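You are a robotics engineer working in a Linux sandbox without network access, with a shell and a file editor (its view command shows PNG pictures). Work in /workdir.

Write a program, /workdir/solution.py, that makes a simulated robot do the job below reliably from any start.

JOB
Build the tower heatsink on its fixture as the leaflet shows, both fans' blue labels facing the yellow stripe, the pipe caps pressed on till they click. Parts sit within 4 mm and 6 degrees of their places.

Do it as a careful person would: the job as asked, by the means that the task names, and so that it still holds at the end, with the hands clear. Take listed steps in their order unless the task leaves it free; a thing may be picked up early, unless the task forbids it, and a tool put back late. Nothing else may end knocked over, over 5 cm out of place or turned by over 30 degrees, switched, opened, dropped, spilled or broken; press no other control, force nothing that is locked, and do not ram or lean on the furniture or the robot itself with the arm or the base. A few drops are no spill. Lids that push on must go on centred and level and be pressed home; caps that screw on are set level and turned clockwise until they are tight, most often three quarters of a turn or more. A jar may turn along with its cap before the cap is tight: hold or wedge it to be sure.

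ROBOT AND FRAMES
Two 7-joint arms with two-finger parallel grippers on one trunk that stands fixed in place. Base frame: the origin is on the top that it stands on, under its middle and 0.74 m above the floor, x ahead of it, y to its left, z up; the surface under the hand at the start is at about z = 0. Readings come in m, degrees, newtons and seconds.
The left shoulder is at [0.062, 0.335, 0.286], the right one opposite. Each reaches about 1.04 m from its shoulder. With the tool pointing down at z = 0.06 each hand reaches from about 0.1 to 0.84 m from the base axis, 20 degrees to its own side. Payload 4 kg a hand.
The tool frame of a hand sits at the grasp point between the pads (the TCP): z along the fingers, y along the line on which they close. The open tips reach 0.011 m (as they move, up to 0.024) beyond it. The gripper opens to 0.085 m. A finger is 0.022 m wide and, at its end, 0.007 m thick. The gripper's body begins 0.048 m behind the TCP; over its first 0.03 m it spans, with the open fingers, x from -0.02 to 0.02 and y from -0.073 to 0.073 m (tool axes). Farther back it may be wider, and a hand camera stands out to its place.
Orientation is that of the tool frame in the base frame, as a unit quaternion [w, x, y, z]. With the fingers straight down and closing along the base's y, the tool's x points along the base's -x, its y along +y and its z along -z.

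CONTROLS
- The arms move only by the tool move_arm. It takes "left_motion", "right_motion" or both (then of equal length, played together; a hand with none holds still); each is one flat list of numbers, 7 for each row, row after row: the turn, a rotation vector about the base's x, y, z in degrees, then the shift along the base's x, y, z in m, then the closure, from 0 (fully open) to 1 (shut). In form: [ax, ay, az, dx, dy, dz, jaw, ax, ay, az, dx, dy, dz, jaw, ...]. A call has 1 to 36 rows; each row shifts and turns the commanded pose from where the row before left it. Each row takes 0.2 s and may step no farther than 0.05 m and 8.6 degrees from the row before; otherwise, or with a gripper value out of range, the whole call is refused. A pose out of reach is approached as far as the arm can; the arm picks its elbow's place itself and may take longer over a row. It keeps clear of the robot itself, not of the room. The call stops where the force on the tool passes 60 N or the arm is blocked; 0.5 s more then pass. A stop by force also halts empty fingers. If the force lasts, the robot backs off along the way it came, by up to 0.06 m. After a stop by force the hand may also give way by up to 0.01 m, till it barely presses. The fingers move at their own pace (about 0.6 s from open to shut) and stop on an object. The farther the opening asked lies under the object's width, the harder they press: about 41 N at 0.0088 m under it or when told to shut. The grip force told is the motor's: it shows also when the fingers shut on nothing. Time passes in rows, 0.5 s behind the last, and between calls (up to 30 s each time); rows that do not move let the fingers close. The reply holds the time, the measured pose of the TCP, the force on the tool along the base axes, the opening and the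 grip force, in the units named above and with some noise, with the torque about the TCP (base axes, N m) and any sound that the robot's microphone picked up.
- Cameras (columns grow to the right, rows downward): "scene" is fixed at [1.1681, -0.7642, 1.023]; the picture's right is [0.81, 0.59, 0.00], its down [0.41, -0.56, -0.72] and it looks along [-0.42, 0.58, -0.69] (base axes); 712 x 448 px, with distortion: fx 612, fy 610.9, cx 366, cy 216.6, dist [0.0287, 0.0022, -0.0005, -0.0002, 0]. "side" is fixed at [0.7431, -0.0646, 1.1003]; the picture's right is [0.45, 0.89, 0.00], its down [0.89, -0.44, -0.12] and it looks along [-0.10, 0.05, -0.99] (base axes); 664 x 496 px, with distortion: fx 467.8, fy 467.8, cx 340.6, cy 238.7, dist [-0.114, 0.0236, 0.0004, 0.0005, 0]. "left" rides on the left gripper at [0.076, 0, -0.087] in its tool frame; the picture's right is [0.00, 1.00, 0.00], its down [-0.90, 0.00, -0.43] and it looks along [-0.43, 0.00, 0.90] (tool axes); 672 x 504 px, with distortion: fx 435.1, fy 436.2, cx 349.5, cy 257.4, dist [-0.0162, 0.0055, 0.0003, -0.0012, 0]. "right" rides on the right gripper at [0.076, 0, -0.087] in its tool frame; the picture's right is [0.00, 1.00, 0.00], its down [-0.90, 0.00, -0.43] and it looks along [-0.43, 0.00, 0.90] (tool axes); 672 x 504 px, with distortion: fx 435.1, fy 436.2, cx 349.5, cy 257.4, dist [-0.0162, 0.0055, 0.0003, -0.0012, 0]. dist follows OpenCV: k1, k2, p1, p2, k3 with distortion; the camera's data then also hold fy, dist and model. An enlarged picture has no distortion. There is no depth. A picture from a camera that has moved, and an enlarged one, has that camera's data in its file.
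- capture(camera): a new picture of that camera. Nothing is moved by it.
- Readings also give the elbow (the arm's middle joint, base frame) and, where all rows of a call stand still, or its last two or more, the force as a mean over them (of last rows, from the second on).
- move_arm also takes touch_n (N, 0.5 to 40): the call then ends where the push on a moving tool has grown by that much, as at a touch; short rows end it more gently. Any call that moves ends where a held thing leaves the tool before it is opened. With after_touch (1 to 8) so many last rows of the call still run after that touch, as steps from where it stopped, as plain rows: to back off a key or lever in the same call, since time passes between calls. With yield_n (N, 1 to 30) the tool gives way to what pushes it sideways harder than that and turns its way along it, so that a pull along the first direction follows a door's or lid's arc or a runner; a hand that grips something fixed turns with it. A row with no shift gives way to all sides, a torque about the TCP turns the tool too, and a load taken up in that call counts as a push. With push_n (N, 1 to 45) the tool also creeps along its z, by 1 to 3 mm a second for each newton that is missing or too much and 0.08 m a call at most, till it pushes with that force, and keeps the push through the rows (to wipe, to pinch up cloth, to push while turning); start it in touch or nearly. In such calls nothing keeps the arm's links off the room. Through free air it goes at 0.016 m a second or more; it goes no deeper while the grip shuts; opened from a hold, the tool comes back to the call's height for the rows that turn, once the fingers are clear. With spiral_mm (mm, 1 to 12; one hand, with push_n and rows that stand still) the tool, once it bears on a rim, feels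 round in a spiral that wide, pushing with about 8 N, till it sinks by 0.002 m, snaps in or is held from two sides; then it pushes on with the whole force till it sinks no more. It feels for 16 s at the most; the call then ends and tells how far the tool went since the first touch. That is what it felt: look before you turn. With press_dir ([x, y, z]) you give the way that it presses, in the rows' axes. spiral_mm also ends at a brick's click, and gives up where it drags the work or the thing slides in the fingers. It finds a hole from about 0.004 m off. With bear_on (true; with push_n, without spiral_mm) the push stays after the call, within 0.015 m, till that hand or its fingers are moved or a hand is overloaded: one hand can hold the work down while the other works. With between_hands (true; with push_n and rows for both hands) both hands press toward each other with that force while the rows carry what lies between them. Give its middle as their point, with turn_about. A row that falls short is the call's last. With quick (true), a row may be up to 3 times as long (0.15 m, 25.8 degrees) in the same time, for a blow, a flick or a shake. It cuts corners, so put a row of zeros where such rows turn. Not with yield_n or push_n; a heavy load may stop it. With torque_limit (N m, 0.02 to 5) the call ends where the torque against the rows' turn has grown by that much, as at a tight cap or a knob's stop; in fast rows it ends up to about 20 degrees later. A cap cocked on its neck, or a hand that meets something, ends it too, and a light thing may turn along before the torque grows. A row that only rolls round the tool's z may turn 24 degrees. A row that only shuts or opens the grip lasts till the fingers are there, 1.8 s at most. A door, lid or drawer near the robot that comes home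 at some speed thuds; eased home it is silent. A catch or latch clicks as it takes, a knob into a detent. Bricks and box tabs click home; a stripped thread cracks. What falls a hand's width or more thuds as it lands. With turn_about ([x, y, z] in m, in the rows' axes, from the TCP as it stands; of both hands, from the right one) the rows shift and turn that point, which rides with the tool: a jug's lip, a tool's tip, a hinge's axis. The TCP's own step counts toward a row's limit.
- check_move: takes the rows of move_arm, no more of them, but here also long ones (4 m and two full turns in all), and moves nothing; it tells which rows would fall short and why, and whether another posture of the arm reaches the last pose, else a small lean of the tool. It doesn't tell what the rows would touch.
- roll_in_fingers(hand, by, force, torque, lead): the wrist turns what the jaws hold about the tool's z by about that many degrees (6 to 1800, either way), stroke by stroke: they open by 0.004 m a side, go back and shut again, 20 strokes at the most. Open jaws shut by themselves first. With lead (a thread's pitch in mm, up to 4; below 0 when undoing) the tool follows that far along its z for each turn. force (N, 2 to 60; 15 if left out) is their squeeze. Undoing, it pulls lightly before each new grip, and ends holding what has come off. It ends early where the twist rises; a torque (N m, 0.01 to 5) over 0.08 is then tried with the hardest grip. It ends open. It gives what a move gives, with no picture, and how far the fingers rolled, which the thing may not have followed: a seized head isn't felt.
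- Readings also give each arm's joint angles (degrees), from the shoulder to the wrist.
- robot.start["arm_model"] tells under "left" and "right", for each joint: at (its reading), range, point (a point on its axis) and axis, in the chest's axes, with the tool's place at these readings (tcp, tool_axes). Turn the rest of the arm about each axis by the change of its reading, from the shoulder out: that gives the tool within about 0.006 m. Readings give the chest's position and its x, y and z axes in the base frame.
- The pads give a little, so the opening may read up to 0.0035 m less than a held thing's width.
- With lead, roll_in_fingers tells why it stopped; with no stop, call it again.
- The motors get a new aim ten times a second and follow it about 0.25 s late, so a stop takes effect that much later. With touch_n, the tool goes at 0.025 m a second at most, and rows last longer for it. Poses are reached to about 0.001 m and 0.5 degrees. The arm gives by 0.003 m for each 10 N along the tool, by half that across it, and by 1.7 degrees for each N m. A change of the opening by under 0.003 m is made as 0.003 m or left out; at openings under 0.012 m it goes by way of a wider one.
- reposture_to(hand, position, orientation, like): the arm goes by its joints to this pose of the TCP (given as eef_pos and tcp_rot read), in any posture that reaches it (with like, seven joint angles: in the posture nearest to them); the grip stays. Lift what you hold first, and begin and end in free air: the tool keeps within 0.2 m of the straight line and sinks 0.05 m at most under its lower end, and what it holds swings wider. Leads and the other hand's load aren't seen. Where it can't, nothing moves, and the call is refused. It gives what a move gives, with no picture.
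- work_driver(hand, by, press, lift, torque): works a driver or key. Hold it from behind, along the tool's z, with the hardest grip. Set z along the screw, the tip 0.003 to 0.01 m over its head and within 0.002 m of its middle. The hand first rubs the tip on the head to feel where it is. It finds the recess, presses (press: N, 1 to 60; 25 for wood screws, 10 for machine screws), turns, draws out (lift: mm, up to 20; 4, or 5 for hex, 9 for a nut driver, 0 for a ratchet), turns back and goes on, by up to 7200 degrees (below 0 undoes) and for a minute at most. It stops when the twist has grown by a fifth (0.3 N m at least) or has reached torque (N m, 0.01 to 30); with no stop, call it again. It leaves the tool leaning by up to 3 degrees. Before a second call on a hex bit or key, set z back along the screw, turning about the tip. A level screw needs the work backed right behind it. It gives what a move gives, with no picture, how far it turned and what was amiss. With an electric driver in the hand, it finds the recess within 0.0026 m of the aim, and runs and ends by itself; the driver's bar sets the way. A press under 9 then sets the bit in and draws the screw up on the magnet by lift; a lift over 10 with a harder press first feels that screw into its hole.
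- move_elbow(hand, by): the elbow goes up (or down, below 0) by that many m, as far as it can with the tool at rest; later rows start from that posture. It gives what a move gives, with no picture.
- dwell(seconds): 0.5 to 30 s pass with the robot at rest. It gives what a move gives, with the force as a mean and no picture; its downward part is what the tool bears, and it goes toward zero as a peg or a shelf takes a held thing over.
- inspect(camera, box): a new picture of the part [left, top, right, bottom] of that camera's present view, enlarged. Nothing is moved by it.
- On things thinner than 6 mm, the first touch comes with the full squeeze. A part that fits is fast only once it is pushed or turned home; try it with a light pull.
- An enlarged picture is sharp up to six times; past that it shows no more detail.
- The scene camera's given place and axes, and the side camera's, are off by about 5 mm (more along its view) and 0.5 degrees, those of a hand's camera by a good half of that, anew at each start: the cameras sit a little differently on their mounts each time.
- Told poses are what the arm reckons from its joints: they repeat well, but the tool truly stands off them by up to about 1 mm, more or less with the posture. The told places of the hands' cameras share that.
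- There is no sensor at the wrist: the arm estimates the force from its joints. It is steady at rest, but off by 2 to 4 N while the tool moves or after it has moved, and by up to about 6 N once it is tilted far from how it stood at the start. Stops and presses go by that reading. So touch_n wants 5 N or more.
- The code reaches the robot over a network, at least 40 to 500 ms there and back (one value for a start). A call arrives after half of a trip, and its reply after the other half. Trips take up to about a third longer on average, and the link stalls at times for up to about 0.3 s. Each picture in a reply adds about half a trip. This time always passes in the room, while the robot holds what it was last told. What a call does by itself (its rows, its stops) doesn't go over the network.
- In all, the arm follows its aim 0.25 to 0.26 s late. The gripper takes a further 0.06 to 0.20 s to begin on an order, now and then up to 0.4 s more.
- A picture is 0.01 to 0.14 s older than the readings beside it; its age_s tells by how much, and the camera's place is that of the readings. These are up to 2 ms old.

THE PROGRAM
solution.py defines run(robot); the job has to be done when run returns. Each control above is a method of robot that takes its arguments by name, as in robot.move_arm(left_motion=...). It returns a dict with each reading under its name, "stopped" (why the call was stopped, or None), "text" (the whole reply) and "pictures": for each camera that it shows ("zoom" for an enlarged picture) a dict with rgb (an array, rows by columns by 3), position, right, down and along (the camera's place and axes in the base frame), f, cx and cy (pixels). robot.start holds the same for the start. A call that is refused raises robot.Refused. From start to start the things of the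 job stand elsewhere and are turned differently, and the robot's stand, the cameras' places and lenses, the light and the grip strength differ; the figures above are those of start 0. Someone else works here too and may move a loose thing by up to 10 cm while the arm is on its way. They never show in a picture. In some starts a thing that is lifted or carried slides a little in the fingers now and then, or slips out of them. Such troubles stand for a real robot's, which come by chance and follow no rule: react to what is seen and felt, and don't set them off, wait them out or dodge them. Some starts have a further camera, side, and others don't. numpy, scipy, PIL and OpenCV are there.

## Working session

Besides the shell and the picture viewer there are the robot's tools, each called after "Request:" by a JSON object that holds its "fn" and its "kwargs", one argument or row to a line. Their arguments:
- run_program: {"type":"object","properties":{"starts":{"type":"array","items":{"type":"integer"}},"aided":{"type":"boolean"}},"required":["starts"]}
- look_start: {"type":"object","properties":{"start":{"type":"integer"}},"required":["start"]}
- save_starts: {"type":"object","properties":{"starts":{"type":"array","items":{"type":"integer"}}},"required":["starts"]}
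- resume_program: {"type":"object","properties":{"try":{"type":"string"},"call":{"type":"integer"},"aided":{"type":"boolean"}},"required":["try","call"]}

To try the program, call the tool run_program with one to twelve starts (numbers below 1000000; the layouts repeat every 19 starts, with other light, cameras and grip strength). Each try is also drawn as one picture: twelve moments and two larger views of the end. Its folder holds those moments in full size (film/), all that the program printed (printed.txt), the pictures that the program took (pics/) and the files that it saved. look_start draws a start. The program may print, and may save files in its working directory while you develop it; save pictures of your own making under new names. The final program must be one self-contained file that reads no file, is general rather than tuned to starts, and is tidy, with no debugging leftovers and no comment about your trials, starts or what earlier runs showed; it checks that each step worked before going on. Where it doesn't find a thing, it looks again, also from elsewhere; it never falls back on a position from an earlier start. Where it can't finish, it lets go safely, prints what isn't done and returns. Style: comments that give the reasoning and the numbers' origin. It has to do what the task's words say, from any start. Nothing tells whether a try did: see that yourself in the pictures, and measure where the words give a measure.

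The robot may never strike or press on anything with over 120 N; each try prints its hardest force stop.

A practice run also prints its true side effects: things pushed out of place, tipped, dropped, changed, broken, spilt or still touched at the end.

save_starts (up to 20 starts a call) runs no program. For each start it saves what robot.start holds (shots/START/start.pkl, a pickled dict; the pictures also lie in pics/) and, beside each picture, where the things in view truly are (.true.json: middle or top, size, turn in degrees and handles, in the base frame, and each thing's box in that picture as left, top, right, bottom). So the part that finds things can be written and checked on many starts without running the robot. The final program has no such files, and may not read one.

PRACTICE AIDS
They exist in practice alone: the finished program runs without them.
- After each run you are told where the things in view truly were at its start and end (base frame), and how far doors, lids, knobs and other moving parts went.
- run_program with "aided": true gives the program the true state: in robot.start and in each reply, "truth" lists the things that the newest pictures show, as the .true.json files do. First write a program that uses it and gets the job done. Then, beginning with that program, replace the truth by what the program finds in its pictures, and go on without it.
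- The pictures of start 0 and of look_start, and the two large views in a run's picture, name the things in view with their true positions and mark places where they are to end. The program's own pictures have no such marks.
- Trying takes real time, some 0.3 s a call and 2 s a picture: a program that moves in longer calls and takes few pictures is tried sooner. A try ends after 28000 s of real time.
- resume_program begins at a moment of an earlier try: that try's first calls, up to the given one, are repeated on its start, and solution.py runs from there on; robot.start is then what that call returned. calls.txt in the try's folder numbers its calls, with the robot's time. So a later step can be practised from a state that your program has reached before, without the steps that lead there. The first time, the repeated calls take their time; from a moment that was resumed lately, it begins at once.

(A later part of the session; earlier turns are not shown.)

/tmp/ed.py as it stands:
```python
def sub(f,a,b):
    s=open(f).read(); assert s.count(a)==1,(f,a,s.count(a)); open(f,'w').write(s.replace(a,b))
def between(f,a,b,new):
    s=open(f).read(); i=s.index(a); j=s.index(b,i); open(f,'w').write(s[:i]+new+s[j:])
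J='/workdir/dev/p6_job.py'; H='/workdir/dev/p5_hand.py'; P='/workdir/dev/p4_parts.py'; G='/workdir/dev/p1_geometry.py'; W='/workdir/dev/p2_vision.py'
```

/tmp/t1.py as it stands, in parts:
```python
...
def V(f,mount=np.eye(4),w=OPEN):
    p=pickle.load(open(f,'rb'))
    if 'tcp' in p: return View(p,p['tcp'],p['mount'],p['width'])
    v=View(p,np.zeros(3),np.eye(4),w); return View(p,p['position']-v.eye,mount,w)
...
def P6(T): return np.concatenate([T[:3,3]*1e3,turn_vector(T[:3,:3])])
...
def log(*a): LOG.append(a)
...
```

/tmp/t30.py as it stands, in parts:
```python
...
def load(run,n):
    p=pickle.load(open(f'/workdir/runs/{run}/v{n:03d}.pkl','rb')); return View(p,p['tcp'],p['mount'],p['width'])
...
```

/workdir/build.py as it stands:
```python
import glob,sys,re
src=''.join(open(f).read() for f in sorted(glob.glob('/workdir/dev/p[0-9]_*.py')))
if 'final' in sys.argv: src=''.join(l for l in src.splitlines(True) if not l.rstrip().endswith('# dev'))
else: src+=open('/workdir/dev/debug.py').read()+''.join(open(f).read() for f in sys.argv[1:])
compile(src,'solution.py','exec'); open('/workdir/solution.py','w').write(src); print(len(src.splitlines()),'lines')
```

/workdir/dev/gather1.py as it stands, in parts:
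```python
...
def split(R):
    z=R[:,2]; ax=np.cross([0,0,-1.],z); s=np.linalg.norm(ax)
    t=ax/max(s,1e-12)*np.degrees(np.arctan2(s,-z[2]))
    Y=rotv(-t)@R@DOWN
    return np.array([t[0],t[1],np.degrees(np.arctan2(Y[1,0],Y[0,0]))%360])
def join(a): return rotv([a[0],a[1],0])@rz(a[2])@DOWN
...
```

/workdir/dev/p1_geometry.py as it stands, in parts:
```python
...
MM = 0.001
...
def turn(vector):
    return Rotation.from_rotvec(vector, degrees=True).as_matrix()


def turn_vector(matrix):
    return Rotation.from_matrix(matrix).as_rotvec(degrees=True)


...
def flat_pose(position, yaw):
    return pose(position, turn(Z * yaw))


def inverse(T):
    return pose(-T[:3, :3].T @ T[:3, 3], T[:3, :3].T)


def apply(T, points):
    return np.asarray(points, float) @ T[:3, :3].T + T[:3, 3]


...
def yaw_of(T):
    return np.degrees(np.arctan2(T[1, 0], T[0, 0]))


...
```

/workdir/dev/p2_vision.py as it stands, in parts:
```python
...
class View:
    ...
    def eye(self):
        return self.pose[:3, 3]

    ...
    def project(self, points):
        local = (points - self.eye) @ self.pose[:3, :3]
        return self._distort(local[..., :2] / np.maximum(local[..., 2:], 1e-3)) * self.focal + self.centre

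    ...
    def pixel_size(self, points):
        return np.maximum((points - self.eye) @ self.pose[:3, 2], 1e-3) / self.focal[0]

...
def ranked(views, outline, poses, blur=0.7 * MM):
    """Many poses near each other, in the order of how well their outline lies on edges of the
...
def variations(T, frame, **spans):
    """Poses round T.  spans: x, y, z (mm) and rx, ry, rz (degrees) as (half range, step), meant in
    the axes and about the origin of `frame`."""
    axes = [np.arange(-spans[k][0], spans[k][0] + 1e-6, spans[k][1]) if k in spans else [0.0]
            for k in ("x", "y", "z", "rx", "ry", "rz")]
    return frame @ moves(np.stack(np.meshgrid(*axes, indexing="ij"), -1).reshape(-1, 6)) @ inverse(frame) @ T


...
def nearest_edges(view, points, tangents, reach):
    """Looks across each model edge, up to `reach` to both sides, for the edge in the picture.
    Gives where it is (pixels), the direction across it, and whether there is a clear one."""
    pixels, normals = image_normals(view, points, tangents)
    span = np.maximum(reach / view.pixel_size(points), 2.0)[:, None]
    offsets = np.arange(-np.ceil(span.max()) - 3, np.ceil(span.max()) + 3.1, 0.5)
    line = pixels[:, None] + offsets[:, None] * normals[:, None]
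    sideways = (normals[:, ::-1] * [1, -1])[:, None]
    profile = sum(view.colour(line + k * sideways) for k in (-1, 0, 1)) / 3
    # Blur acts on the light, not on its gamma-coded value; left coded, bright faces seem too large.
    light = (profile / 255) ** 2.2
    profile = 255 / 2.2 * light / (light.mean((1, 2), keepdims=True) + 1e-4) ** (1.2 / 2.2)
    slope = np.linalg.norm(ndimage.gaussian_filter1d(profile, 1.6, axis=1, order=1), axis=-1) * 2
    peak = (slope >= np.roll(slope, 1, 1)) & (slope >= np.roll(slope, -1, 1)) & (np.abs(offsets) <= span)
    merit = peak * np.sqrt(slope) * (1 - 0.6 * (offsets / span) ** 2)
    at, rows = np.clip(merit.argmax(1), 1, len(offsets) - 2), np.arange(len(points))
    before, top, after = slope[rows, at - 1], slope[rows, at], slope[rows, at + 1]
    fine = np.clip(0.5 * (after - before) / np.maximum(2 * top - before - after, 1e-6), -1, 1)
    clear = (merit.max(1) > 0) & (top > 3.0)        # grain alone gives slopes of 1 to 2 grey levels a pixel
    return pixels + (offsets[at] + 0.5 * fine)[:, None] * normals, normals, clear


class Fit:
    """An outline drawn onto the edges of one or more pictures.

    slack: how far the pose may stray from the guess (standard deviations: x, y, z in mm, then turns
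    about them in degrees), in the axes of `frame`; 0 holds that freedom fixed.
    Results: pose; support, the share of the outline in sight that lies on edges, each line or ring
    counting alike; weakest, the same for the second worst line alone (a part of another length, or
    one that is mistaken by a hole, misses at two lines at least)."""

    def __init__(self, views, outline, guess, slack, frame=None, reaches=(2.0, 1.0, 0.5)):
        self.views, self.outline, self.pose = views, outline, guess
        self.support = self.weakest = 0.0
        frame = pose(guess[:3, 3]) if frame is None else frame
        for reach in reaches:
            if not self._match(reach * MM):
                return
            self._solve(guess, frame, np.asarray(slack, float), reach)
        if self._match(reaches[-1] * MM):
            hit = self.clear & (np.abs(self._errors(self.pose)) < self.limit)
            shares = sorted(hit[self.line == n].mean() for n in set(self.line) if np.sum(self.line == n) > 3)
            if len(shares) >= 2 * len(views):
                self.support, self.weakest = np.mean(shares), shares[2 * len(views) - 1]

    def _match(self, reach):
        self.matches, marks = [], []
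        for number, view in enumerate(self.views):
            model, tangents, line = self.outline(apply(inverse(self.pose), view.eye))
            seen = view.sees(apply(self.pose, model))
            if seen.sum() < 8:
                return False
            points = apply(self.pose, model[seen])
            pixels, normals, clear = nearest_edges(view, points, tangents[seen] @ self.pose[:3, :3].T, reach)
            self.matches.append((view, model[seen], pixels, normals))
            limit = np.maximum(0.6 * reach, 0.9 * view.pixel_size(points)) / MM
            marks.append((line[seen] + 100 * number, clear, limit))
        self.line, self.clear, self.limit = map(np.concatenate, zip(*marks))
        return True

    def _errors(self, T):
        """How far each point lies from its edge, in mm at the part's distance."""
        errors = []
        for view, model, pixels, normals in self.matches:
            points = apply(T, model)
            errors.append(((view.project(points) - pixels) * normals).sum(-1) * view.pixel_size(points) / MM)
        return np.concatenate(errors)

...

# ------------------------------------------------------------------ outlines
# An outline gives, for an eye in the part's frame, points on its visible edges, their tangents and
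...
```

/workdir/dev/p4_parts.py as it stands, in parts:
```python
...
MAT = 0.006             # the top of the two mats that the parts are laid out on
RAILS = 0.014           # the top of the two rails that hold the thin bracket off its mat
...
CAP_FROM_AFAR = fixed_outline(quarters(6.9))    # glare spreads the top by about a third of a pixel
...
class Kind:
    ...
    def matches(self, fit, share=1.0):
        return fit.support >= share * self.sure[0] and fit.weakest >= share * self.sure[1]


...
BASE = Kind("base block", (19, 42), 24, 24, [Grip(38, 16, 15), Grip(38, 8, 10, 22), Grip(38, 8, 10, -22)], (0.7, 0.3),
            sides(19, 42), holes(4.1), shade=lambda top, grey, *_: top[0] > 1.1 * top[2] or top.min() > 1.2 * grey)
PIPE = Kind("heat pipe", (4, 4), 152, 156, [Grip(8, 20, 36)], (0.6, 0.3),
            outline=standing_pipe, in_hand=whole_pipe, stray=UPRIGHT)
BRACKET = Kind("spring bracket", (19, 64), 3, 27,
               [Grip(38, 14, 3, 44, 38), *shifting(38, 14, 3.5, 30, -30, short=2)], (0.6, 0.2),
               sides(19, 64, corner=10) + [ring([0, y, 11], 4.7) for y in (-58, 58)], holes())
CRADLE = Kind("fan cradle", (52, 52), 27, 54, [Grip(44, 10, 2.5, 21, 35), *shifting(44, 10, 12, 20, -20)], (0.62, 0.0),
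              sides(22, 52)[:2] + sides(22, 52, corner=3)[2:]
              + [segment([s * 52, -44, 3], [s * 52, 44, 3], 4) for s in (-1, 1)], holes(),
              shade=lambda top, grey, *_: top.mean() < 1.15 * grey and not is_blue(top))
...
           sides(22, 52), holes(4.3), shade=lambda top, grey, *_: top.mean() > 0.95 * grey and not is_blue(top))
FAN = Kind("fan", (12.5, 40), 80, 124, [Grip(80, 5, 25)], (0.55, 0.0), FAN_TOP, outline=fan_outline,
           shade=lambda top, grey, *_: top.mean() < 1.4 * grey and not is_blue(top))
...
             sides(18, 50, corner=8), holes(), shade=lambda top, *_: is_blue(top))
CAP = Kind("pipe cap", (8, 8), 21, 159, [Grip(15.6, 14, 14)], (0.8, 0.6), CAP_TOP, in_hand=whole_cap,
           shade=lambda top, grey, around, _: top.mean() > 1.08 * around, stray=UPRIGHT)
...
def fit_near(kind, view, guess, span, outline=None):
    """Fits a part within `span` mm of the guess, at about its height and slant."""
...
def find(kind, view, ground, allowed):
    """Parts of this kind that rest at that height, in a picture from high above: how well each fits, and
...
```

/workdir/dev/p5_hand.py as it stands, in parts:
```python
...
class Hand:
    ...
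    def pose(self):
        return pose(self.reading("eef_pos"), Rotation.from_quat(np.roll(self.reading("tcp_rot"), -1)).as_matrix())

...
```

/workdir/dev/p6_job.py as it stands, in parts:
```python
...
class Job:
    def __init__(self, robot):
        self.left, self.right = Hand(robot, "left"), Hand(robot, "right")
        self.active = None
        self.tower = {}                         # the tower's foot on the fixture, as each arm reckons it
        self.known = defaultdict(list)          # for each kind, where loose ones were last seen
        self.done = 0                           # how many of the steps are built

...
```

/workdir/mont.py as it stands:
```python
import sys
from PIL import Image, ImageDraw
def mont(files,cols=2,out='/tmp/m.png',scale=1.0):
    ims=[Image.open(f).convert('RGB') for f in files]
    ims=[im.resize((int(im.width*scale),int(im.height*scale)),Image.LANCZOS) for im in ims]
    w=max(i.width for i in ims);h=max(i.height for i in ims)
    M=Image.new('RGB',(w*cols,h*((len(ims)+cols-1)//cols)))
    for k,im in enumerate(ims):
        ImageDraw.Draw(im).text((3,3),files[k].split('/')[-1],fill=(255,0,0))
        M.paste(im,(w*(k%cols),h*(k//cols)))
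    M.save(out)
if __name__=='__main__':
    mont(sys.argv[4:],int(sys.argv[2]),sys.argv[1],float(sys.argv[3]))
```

```bash
cd /workdir; rm -rf old/dev_054; cp -r dev old/dev_054; cat > /tmp/reg.py <<'E'
# refits logged close/held/seated looks with the present code; prints per-tag quality
import re,sys,collections
exec(open('/tmp/t1.py').read())
K={k.name:k for k in (BASE,PIPE,BRACKET,CRADLE,FIN,FAN,COVER,CAP)}
runs=sorted(sum((glob.glob(f'/workdir/runs/{p}') for p in sys.argv[2:]),[]))
R={}
for d in runs:
    S=pickle.load(open(d+'/state.pkl','rb')); step=-1
    for l in open(d+'/log.txt'):
        if l.startswith('----'): step+=1; place=np.array(eval(re.search(r'\[.*\]',l)[0]))*MM
        m=re.match(r'(close|seated) ([a-z ]+?) \[(.*)\] q ([\d.]+)/([\d.]+) #(\d+)',l)
        if not m: continue
        k=K[m[2]]; s=np.array(m[3].split(),float); v=V(f'{d}/v{int(m[6]):03d}.pkl'); T=pose(s[:3]*MM,turn(s[3:]))
        if m[1]=='close':
            if abs(T[2,3]-k.height-(RAILS if k is BRACKET else MAT))>0.003: continue
            T=flat_pose([*T[:2,3],k.height+(RAILS if k is BRACKET else MAT)],yaw_of(T))
            f=fit_near(k,v,T,4); ref=T
        else:
            hand='left' if k in (FIN,FAN) else 'right'
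            seat=np.array(S[step]['tower'][hand])@pose(place+Z*k.seat); ref=seat
            if k.round: f=fit_near(k,v,seat,4,k.rim_outline)
            else:
                g=ranked([v],k.rim_outline,variations(seat,seat,x=(3,.75),y=(3,.75)))[0]; f=Fit([v],k.rim_outline,g,[2,2,1.5,1,1,2])
        R[m[1],m[2],d[-3:],m[6]]=(f.support,f.weakest,*P6(inverse(ref)@f.pose),getattr(f,'glare',0))
pickle.dump(R,open(sys.argv[1],'wb'))
E
cat > /tmp/cmp.py <<'E'
import pickle,sys,numpy as np,collections
np.set_printoptions(suppress=True,precision=2,linewidth=200)
A,B=[pickle.load(open(f,'rb')) for f in sys.argv[1:3]]
for g in sorted({k[:2] for k in A}):
    ks=[k for k in A if k[:2]==g and k in B]; good=[k for k in ks if max(A[k][0],B[k][0])>0.45]; bad=[k for k in ks if k not in good]
    a,b=[np.array([D[k] for k in good]) for D in (A,B)]
    print(g,len(good),'mean',a[:,:2].mean(0),b[:,:2].mean(0),'low',np.sort(a[:,0])[:3],np.sort(b[:,0])[:3],'z sd',a[:,4].std().round(2),b[:,4].std().round(2),'dxy',np.abs(a[:,2:4]-b[:,2:4]).max().round(2),'glare',b[:,8].min().round(2),b[:,8].max().round(2),'| absent',np.array([[A[k][0],B[k][0]] for k in bad]).max(0) if bad else '')
E
time python3 /tmp/reg.py /tmp/r0.pkl '047_start*' '044_start11[1-6]'
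```

```text
real	1m32.908s
user	1m24.242s
sys	0m5.129s
```

```bash
cd /workdir; python3 mont.py /tmp/m.png 3 0.95 runs/047_start127/o103_close.jpg runs/047_start127/o105_held.jpg runs/047_start127/o106_seated.jpg runs/047_start127/o107_seated.jpg runs/047_start127/o174_seated.jpg runs/047_start127/o083_held.jpg
```

```text
(no output)
```

View /tmp/m.png

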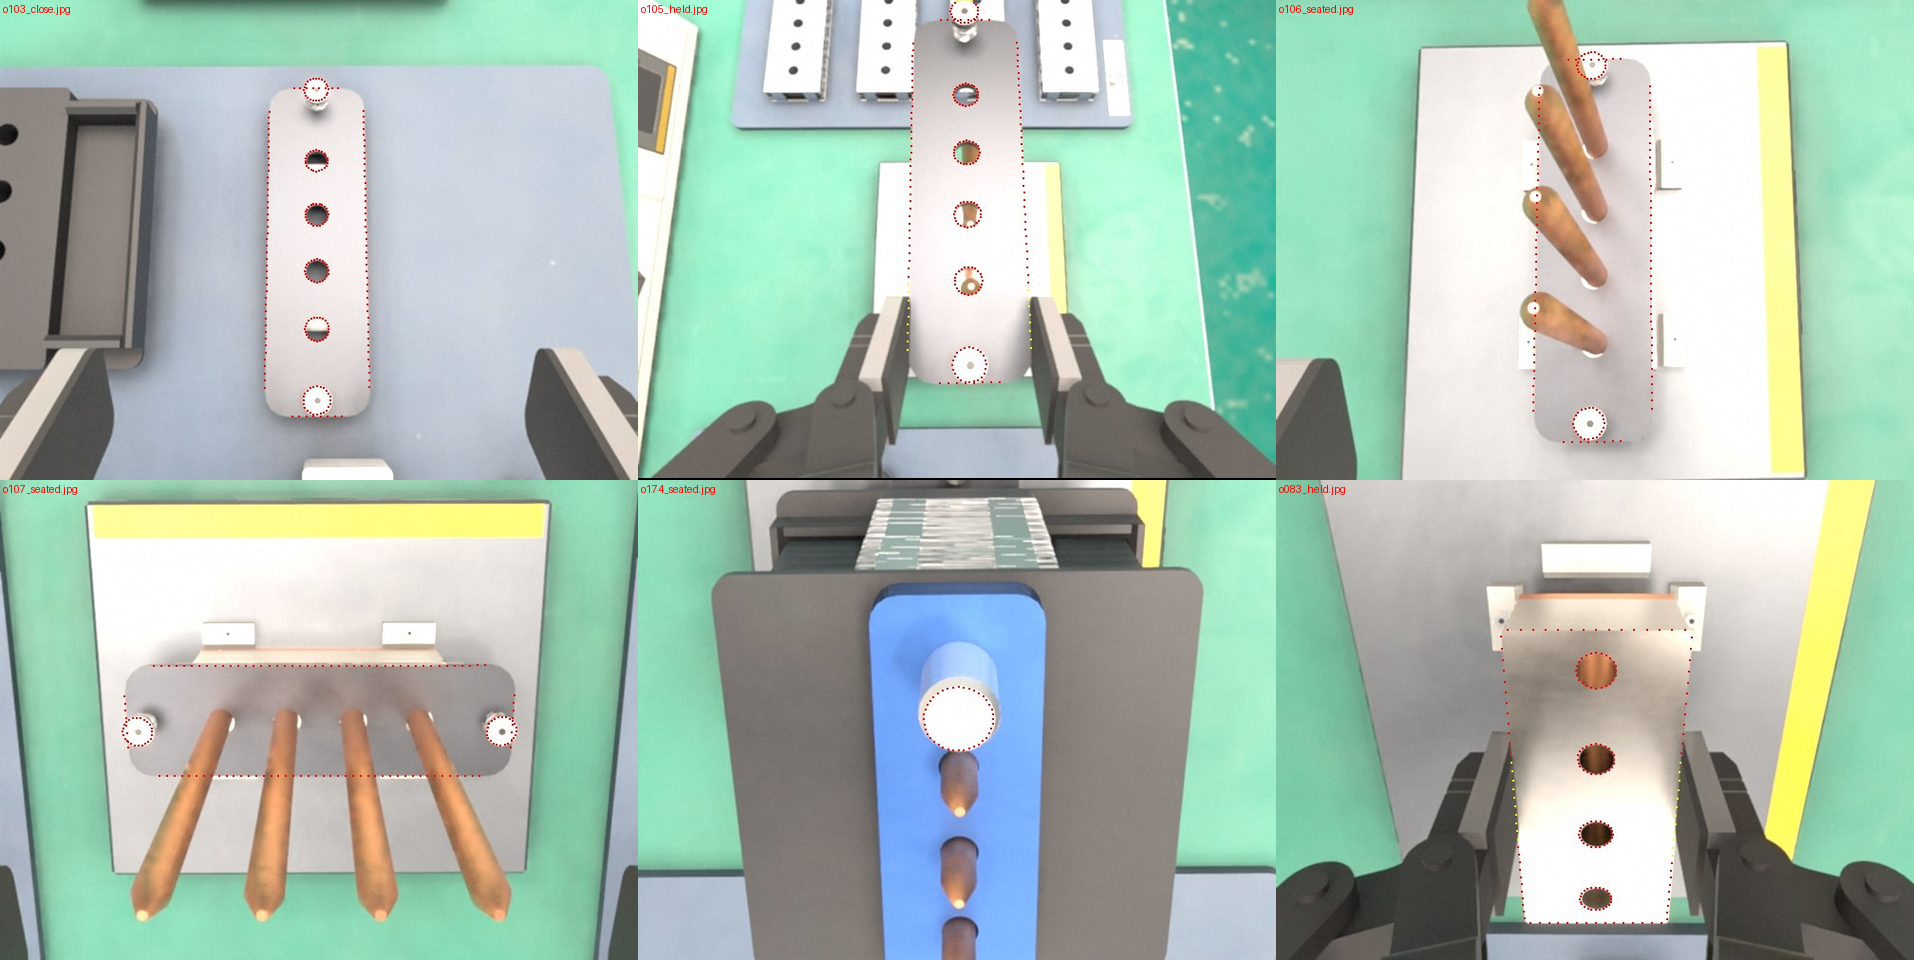

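```bash
cd /workdir; python3 - <<'E'
exec(open('/tmp/ed.py').read())
sub(W,'''    Gives where it is (pixels), the direction across it, and whether there is a clear one."""''','''    Gives where it is (pixels), the direction across it, whether there is a clear one, and on which
    side the picture is burnt out white (1, -1 or 0)."""''')
sub(W,'''    # Blur acts on the light''','''    white = (profile.mean(-1) > 240).astype(float)
    # Blur acts on the light''')
sub(W,'''    return pixels + (offsets[at] + 0.5 * fine)[:, None] * normals, normals, clear
''','''    burnt = white[rows, np.minimum(at + 6, len(offsets) - 1)] - white[rows, np.maximum(at - 6, 0)]
    return pixels + (offsets[at] + 0.5 * fine)[:, None] * normals, normals, clear, burnt
''')
sub(W,'''    Results: pose; support,''','''    Results: pose; glare, by how many pixels burnt-out faces seem too large; support,''')
sub(W,'''        self.support = self.weakest = 0.0
''','''        self.support = self.weakest = self.glare = 0.0
''')
sub(W,"np.abs(self._errors(self.pose)) < self.limit","np.abs(self._errors(self.pose, self.glare)) < self.limit")
sub(W,'''            pixels, normals, clear = nearest_edges(view, points, tangents[seen] @ self.pose[:3, :3].T, reach)
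            self.matches.append((view, model[seen], pixels, normals))
''','''            pixels, normals, clear, burnt = nearest_edges(view, points, tangents[seen] @ self.pose[:3, :3].T, reach)
            self.matches.append((view, model[seen], pixels, normals, burnt))
''')
between(W,'    def _errors(self, T):','# ------------------------------------------------------------------ outlines','''    def _errors(self, T, glare):
        """How far each point lies from its edge, in mm at the part's distance."""
        errors = []
        for view, model, pixels, normals, burnt in self.matches:
            points = apply(T, model)
            across = ((view.project(points) - pixels) * normals).sum(-1) - glare * burnt
            errors.append(across * view.pixel_size(points) / MM)
        return np.concatenate(errors)

    def _solve(self, guess, frame, slack, reach):
        def unknowns(v):
            return frame @ pose(v[:3] * MM, turn(v[3:6])) @ inverse(frame) @ guess, v[6]

        so_far = inverse(frame) @ self.pose @ inverse(guess) @ frame
        v = np.concatenate([so_far[:3, 3] / MM, turn_vector(so_far[:3, :3]), [self.glare]])
        slack = np.append(slack, 1.0)
        free = np.flatnonzero(slack)
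        noise = 0.5         # mm a point: far more than its scatter, since neighbours share their errors
        for _ in range(5):
            e = self._errors(*unknowns(v))
            J = np.stack([(self._errors(*unknowns(v + 0.01 * np.eye(7)[k])) - e) / 0.01 for k in free], 1)
            weight = self.clear / (1 + (e / (0.25 * reach)) ** 2) ** 2 / noise ** 2
            v[free] -= np.linalg.solve(J.T @ (J * weight[:, None]) + np.diag(slack[free] ** -2),
                                       J.T @ (weight * e) + v[free] / slack[free] ** 2)
            v[6] = np.clip(v[6], 0, 2)
        self.pose, self.glare = unknowns(v)


''')
E
python3 /tmp/reg.py /tmp/r1.pkl '047_start*' '044_start11[1-6]'; python3 /tmp/cmp.py /tmp/r0.pkl /tmp/r1.pkl
```

```text
('close', 'base block') 38 mean [1. 1.] [1. 1.] low [0.94 0.98 0.99] [0.98 0.99 0.99] z sd 0.36 0.35 dxy 0.12 glare 0.0 0.61 | absent [0.29 0.29]
('close', 'fan') 72 mean [0.94 0.93] [0.94 0.93] low [0.82 0.82 0.84] [0.82 0.82 0.84] z sd 0.44 0.44 dxy 0.09 glare 0.0 0.21 | absent 
('close', 'fan cradle') 37 mean [1. 1.] [1. 1.] low [0.98 0.98 0.99] [0.98 0.98 0.99] z sd 0.37 0.37 dxy 0.0 glare 0.0 0.04 | absent [0.28 0.28]
('close', 'fin pack') 190 mean [1. 1.] [1. 1.] low [1. 1. 1.] [1. 1. 1.] z sd 0.49 0.5 dxy 0.03 glare 0.0 0.23 | absent [0.11 0.11]
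('close', 'heat pipe') 144 mean [0.95 0.94] [0.95 0.94] low [0.8  0.82 0.84] [0.8  0.82 0.84] z sd 0.0 0.0 dxy 0.06 glare 0.0 0.32 | absent 
('close', 'pipe cap') 140 mean [1. 1.] [1. 1.] low [0.97 1.   1.  ] [1. 1. 1.] z sd 0.0 0.0 dxy 0.12 glare 0.0 0.57 | absent [0.38 0.38]
('close', 'spring bracket') 36 mean [0.9  0.71] [0.9 0.7] low [0.75 0.75 0.87] [0.75 0.75 0.86] z sd 0.34 0.34 dxy 0.04 glare 0.0 0.52 | absent 
('close', 'top cover') 36 mean [0.99 0.97] [0.99 0.97] low [0.57 1.   1.  ] [0.57 1.   1.  ] z sd 0.32 0.32 dxy 0.0 glare 0.0 0.0 | absent 
('seated', 'base block') 18 mean [0.99 1.  ] [0.99 1.  ] low [0.88 0.97 0.98] [0.88 0.97 0.98] z sd 0.21 0.17 dxy 0.14 glare 0.0 0.34 | absent 
('seated', 'fan') 36 mean [0.87 0.96] [0.87 0.95] low [0.73 0.73 0.74] [0.73 0.74 0.75] z sd 0.26 0.26 dxy 1.02 glare 0.0 0.05 | absent [0.38 0.38]
('seated', 'fan cradle') 18 mean [0.94 0.86] [0.94 0.86] low [0.88 0.9  0.91] [0.88 0.9  0.91] z sd 0.31 0.31 dxy 0.0 glare 0.0 0.06 | absent 
('seated', 'fin pack') 90 mean [0.9  0.88] [0.89 0.87] low [0.78 0.78 0.81] [0.75 0.78 0.78] z sd 0.52 0.52 dxy 0.08 glare 0.0 0.35 | absent 
('seated', 'heat pipe') 72 mean [0.95 0.93] [0.95 0.94] low [0.76 0.87 0.87] [0.76 0.87 0.87] z sd 0.0 0.0 dxy 0.08 glare 0.0 0.34 | absent [0.26 0.26]
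('seated', 'pipe cap') 71 mean [0.99 0.99] [1. 1.] low [0.75 0.8  0.82] [1. 1. 1.] z sd 0.0 0.0 dxy 0.18 glare 0.0 0.76 | absent 
('seated', 'spring bracket') 19 mean [0.73 0.6 ] [0.75 0.61] low [0.48 0.65 0.66] [0.59 0.65 0.66] z sd 0.28 0.21 dxy 0.17 glare 0.0 0.85 | absent 
('seated', 'top cover') 18 mean [0.96 1.  ] [0.96 1.  ] low [0.89 0.89 0.92] [0.89 0.89 0.92] z sd 0.73 0.73 dxy 0.0 glare 0.0 0.0 | absent 
```

```bash
cd /workdir; diff old/dev_054/p2_vision.py dev/p2_vision.py | head -70; diff old/dev_047/p6_job.py dev/p6_job.py; diff old/dev_047/p4_parts.py dev/p4_parts.py
```

```text
189c189,190
<     Gives where it is (pixels), the direction across it, and whether there is a clear one."""
---
>     Gives where it is (pixels), the direction across it, whether there is a clear one, and on which
>     side the picture is burnt out white (1, -1 or 0)."""
195a197
>     white = (profile.mean(-1) > 240).astype(float)
206c208,209
<     return pixels + (offsets[at] + 0.5 * fine)[:, None] * normals, normals, clear
---
>     burnt = white[rows, np.minimum(at + 6, len(offsets) - 1)] - white[rows, np.maximum(at - 6, 0)]
>     return pixels + (offsets[at] + 0.5 * fine)[:, None] * normals, normals, clear, burnt
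214c217
<     Results: pose; support, the share of the outline in sight that lies on edges, each line or ring
---
>     Results: pose; glare, by how many pixels burnt-out faces seem too large; support, the share of the outline in sight that lies on edges, each line or ring
220c223
<         self.support = self.weakest = 0.0
---
>         self.support = self.weakest = self.glare = 0.0
227c230
<             hit = self.clear & (np.abs(self._errors(self.pose)) < self.limit)
---
>             hit = self.clear & (np.abs(self._errors(self.pose, self.glare)) < self.limit)
240,241c243,244
<             pixels, normals, clear = nearest_edges(view, points, tangents[seen] @ self.pose[:3, :3].T, reach)
<             self.matches.append((view, model[seen], pixels, normals))
---
>             pixels, normals, clear, burnt = nearest_edges(view, points, tangents[seen] @ self.pose[:3, :3].T, reach)
>             self.matches.append((view, model[seen], pixels, normals, burnt))
247c250
<     def _errors(self, T):
---
>     def _errors(self, T, glare):
250c253
<         for view, model, pixels, normals in self.matches:
---
>         for view, model, pixels, normals, burnt in self.matches:
252c255,256
<             errors.append(((view.project(points) - pixels) * normals).sum(-1) * view.pixel_size(points) / MM)
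---
>             across = ((view.project(points) - pixels) * normals).sum(-1) - glare * burnt
>             errors.append(across * view.pixel_size(points) / MM)
256,257c260,261
<         def placed(v):
<             return frame @ pose(v[:3] * MM, turn(v[3:])) @ inverse(frame) @ guess
---
>         def unknowns(v):
>             return frame @ pose(v[:3] * MM, turn(v[3:6])) @ inverse(frame) @ guess, v[6]
260c264,265
<         v = np.concatenate([so_far[:3, 3] / MM, turn_vector(so_far[:3, :3])])
---
>         v = np.concatenate([so_far[:3, 3] / MM, turn_vector(so_far[:3, :3]), [self.glare]])
>         slack = np.append(slack, 1.0)
264,265c269,270
<             e = self._errors(placed(v))
<             J = np.stack([(self._errors(placed(v + 0.01 * np.eye(6)[k])) - e) / 0.01 for k in free], 1)
---
>             e = self._errors(*unknowns(v))
>             J = np.stack([(self._errors(*unknowns(v + 0.01 * np.eye(7)[k])) - e) / 0.01 for k in free], 1)
269c274,275
<         self.pose = placed(v)
---
>             v[6] = np.clip(v[6], 0, 2)
>         self.pose, self.glare = unknowns(v)
340c340
<         tolerance = {PIPE: 0.007, CAP: 0.007}.get(kind, 0.0035)
---
>         tolerance = {PIPE: 0.007, CAP: 0.007, FIN: 0.005, COVER: 0.005}.get(kind, 0.0035)
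371a372,376
>             if kind is FIN and 0.002 < above_seat() < 0.005:            # on the walls of the fans' pockets, 3 mm high
>                 centred = hand.pose[:3, 3]
>                 hand.move(push_n=8, spiral_mm=2, press_dir=[0, 0, -1], rest=3)
>                 hand.nudge((centred - hand.pose[:3, 3]) * [0.7, 0.7, 0], rest=2)      # it drags the stack by its play
>                 log("spiral", round(above_seat() / MM, 1))  # dev
171c171
< FIN = Kind("fin pack", (22, 52), 14, 70, [Grip(44, 10, 7.5, 36, 22), *shifting(44, 10, 8, 38, -38)], (0.7, 0.3),
---
> FIN = Kind("fin pack", (22, 52), 14, 68, [Grip(44, 10, 7.5, 36, 22), *shifting(44, 10, 8, 38, -38)], (0.7, 0.3),
175c175
< COVER = Kind("top cover", (52, 52), 18, 138, [Grip(36, 16, 6), *shifting(36, 10, 6, 30, -30)], (0.7, 0.3),
---
> COVER = Kind("top cover", (52, 52), 18, 136, [Grip(36, 16, 6), *shifting(36, 10, 6, 30, -30)], (0.7, 0.3),
```

```bash
cd /workdir; cat > /tmp/sv.py <<'E'
# first wide picture of the base and cap steps: what does find() give?
import re,sys
exec(open('/tmp/t1.py').read())
if 'plain' in sys.argv: CAP_FROM_AFAR=CAP.outline
for d in sorted(sum((glob.glob(f'/workdir/runs/{p}') for p in sys.argv[2:]),[])):
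    L=open(d+'/log.txt').read().split('\n'); S=pickle.load(open(d+'/state.pkl','rb')); tw=np.array(S[0]['tower']['right'])[:3,3]
    out=[]
    for name,k in (('base block',BASE),('pipe cap',CAP)):
        i=[n for n,l in enumerate(L) if l.startswith('---- '+name)]
        if not i: continue
        n=int(next(re.search(r'#(\d+)',l)[1] for l in L[i[0]:] if re.search(r'#(\d+)',l)))
        while n>0:
            p=pickle.load(open(f'{d}/v{n:03d}.pkl','rb'))
            if p.get('dist') is not None and p['position'][2]>0.4: break
            n-=1
        v=V(f'{d}/v{n:03d}.pkl'); F=find(k,v,MAT,lambda T:np.linalg.norm(T[:2,3]-tw[:2])>0.11)
        out.append(f"{name} "+' '.join(f"{s:.2f}{'*' if abs(T[0,3]-tw[0]-0.085)<0.004 else ''}" for s,T in F[:6]))
    print(d[-3:],' | '.join(out),flush=True)
E
python3 /tmp/sv.py afar '047_start*' '044_start11[1-8]' > /tmp/a.txt & python3 /tmp/sv.py plain '047_start*' '044_start11[1-8]' > /tmp/b.txt; wait; cat /tmp/a.txt; echo; cut -d'|' -f2 /tmp/b.txt
```

```text
111 base block 0.92* 0.65 0.63 | pipe cap 1.00* 1.00* 1.00* 0.82* 0.43 0.43
112 base block 1.00* 0.65 0.53 | pipe cap 1.00* 1.00* 1.00* 1.00* 0.53 0.47
113 base block 1.00* 0.68 0.62 0.50 0.40 | pipe cap 1.00* 1.00* 1.00* 1.00* 0.60 0.55
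114 base block 0.99* 0.73 0.64 0.40 | pipe cap 1.00* 1.00* 1.00* 1.00* 0.40 0.43
115 base block 1.00* 0.69 0.56 0.57 | pipe cap 1.00* 1.00* 1.00* 1.00* 0.70 0.45
116 base block 1.00* 0.60 0.56 | pipe cap 1.00* 1.00* 1.00* 1.00* 0.45 0.40
117 base block 1.00* 0.65 0.62 | pipe cap 1.00* 1.00* 1.00* 1.00* 0.45 0.45
118 base block 0.96* 0.72 0.59 | pipe cap 1.00* 1.00* 1.00* 1.00* 0.57 0.47
123 base block 0.99* 0.63 0.53 | pipe cap 1.00* 1.00* 1.00* 1.00* 0.45 0.47
124 base block 1.00* 0.62 0.64 0.40 0.39 | pipe cap 1.00* 1.00* 1.00* 1.00* 0.55 0.45
125 base block 1.00* 0.68 0.50 0.45 | pipe cap 1.00* 1.00* 1.00* 1.00* 0.47 0.47
126 base block 1.00* 0.70 0.57 0.44 | pipe cap 1.00* 1.00* 1.00* 1.00* 0.57 0.50
127 base block 0.93* 0.63 0.54 0.53 0.50 | pipe cap 1.00* 1.00* 1.00* 0.55 0.52 0.48
128 base block 0.99* 0.72 0.60 0.39 | pipe cap 1.00* 1.00* 1.00* 1.00* 0.62 0.55
129 base block 0.99* 0.71 0.47 0.41 0.42 | pipe cap 1.00* 1.00* 1.00* 1.00* 0.55 0.48
130 base block 1.00* 0.62 0.64 | pipe cap 1.00* 1.00* 1.00* 1.00* 0.47 0.50
131 base block 1.00* 0.66 0.56 0.39* | pipe cap 1.00* 1.00* 1.00* 1.00* 0.53 0.48
132 base block 1.00* 0.66 0.56 | pipe cap 1.00* 1.00* 1.00* 1.00* 0.45 0.40
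133 base block 1.00* 0.68 0.49 0.42 0.43 | pipe cap 1.00* 1.00* 1.00* 1.00* 0.47 0.45
134 base block 1.00* 0.58 0.55 | pipe cap 1.00* 1.00* 1.00* 1.00* 0.43 0.45

 pipe cap 1.00* 1.00* 1.00* 0.72* 0.68 0.47
 pipe cap 1.00* 1.00* 1.00* 1.00* 0.62 0.47
 pipe cap 1.00* 1.00* 1.00* 1.00* 0.60 0.47
 pipe cap 1.00* 1.00* 1.00* 1.00* 0.40 0.40
 pipe cap 1.00* 1.00* 1.00* 1.00* 0.47 0.45
 pipe cap 1.00* 1.00* 1.00* 1.00* 0.52 0.47
 pipe cap 1.00* 1.00* 1.00* 1.00* 0.57 0.47
 pipe cap 1.00* 1.00* 1.00* 1.00* 0.47 0.48
 pipe cap 1.00* 1.00* 1.00* 1.00* 0.47 0.47
 pipe cap 1.00* 1.00* 1.00* 1.00* 0.52 0.50
 pipe cap 1.00* 1.00* 1.00* 1.00* 0.50 0.40
 pipe cap 1.00* 1.00* 1.00* 1.00* 0.47 0.40
 pipe cap 0.60 0.62 0.57 0.60 0.47* 0.47
 pipe cap 1.00* 1.00* 1.00* 0.95* 0.62 0.62
 pipe cap 1.00* 1.00* 1.00* 1.00* 0.55 0.50
 pipe cap 1.00* 1.00* 1.00* 1.00* 0.57 0.52
 pipe cap 1.00* 1.00* 1.00* 1.00* 0.63 0.53
 pipe cap 1.00* 1.00* 1.00* 1.00* 0.47 0.47
 pipe cap 1.00* 1.00* 1.00* 1.00* 0.47 0.45
 pipe cap 1.00* 1.00* 1.00* 1.00* 0.47 0.45
```

```bash
cd /workdir; python3 - <<'E'
exec(open('/tmp/ed.py').read())
between(W,'    Results: pose; glare,','    def __init__(self, views, outline, guess, slack','''    Results: pose; glare, by how many pixels faces that are burnt out white seem too large; support,
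    the share of the outline in sight that lies on edges, each line or ring counting alike; weakest,
    the same for the second worst line alone (a part of another length, or one that is mistaken by a
    hole, misses at two lines at least)."""

''')
sub(W,'''        slack = np.append(slack, 1.0)
''','''        slack = np.append(slack, 1.0)       # glare is about as wide as the lens's blur, a pixel or two
''')
s=open(G).read()
open(G,'w').write('''"""Builds the tower heatsink on its fixture.

The order is the leaflet's: base block, four heat pipes, spring bracket, fan cradle, five fin packs,
two fans (labels toward the yellow stripe), top cover, and four pipe caps pressed on till they click.

The holes leave only about 0.4 mm round the pipes, so each hand's camera is first calibrated on the
fixture.  Then every part goes through the same steps: it is found from above, measured from close by,
taken, measured again in the fingers, lowered to its seat by touch, and looked at in its place.
All measuring is done by fitting a part's known outline to the edges in a picture.  A part that has
been moved or has slipped is searched for again, and stood up if it has fallen over.
"""

'''+s)
E
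python3 build.py
```

```text
1537 lines
```

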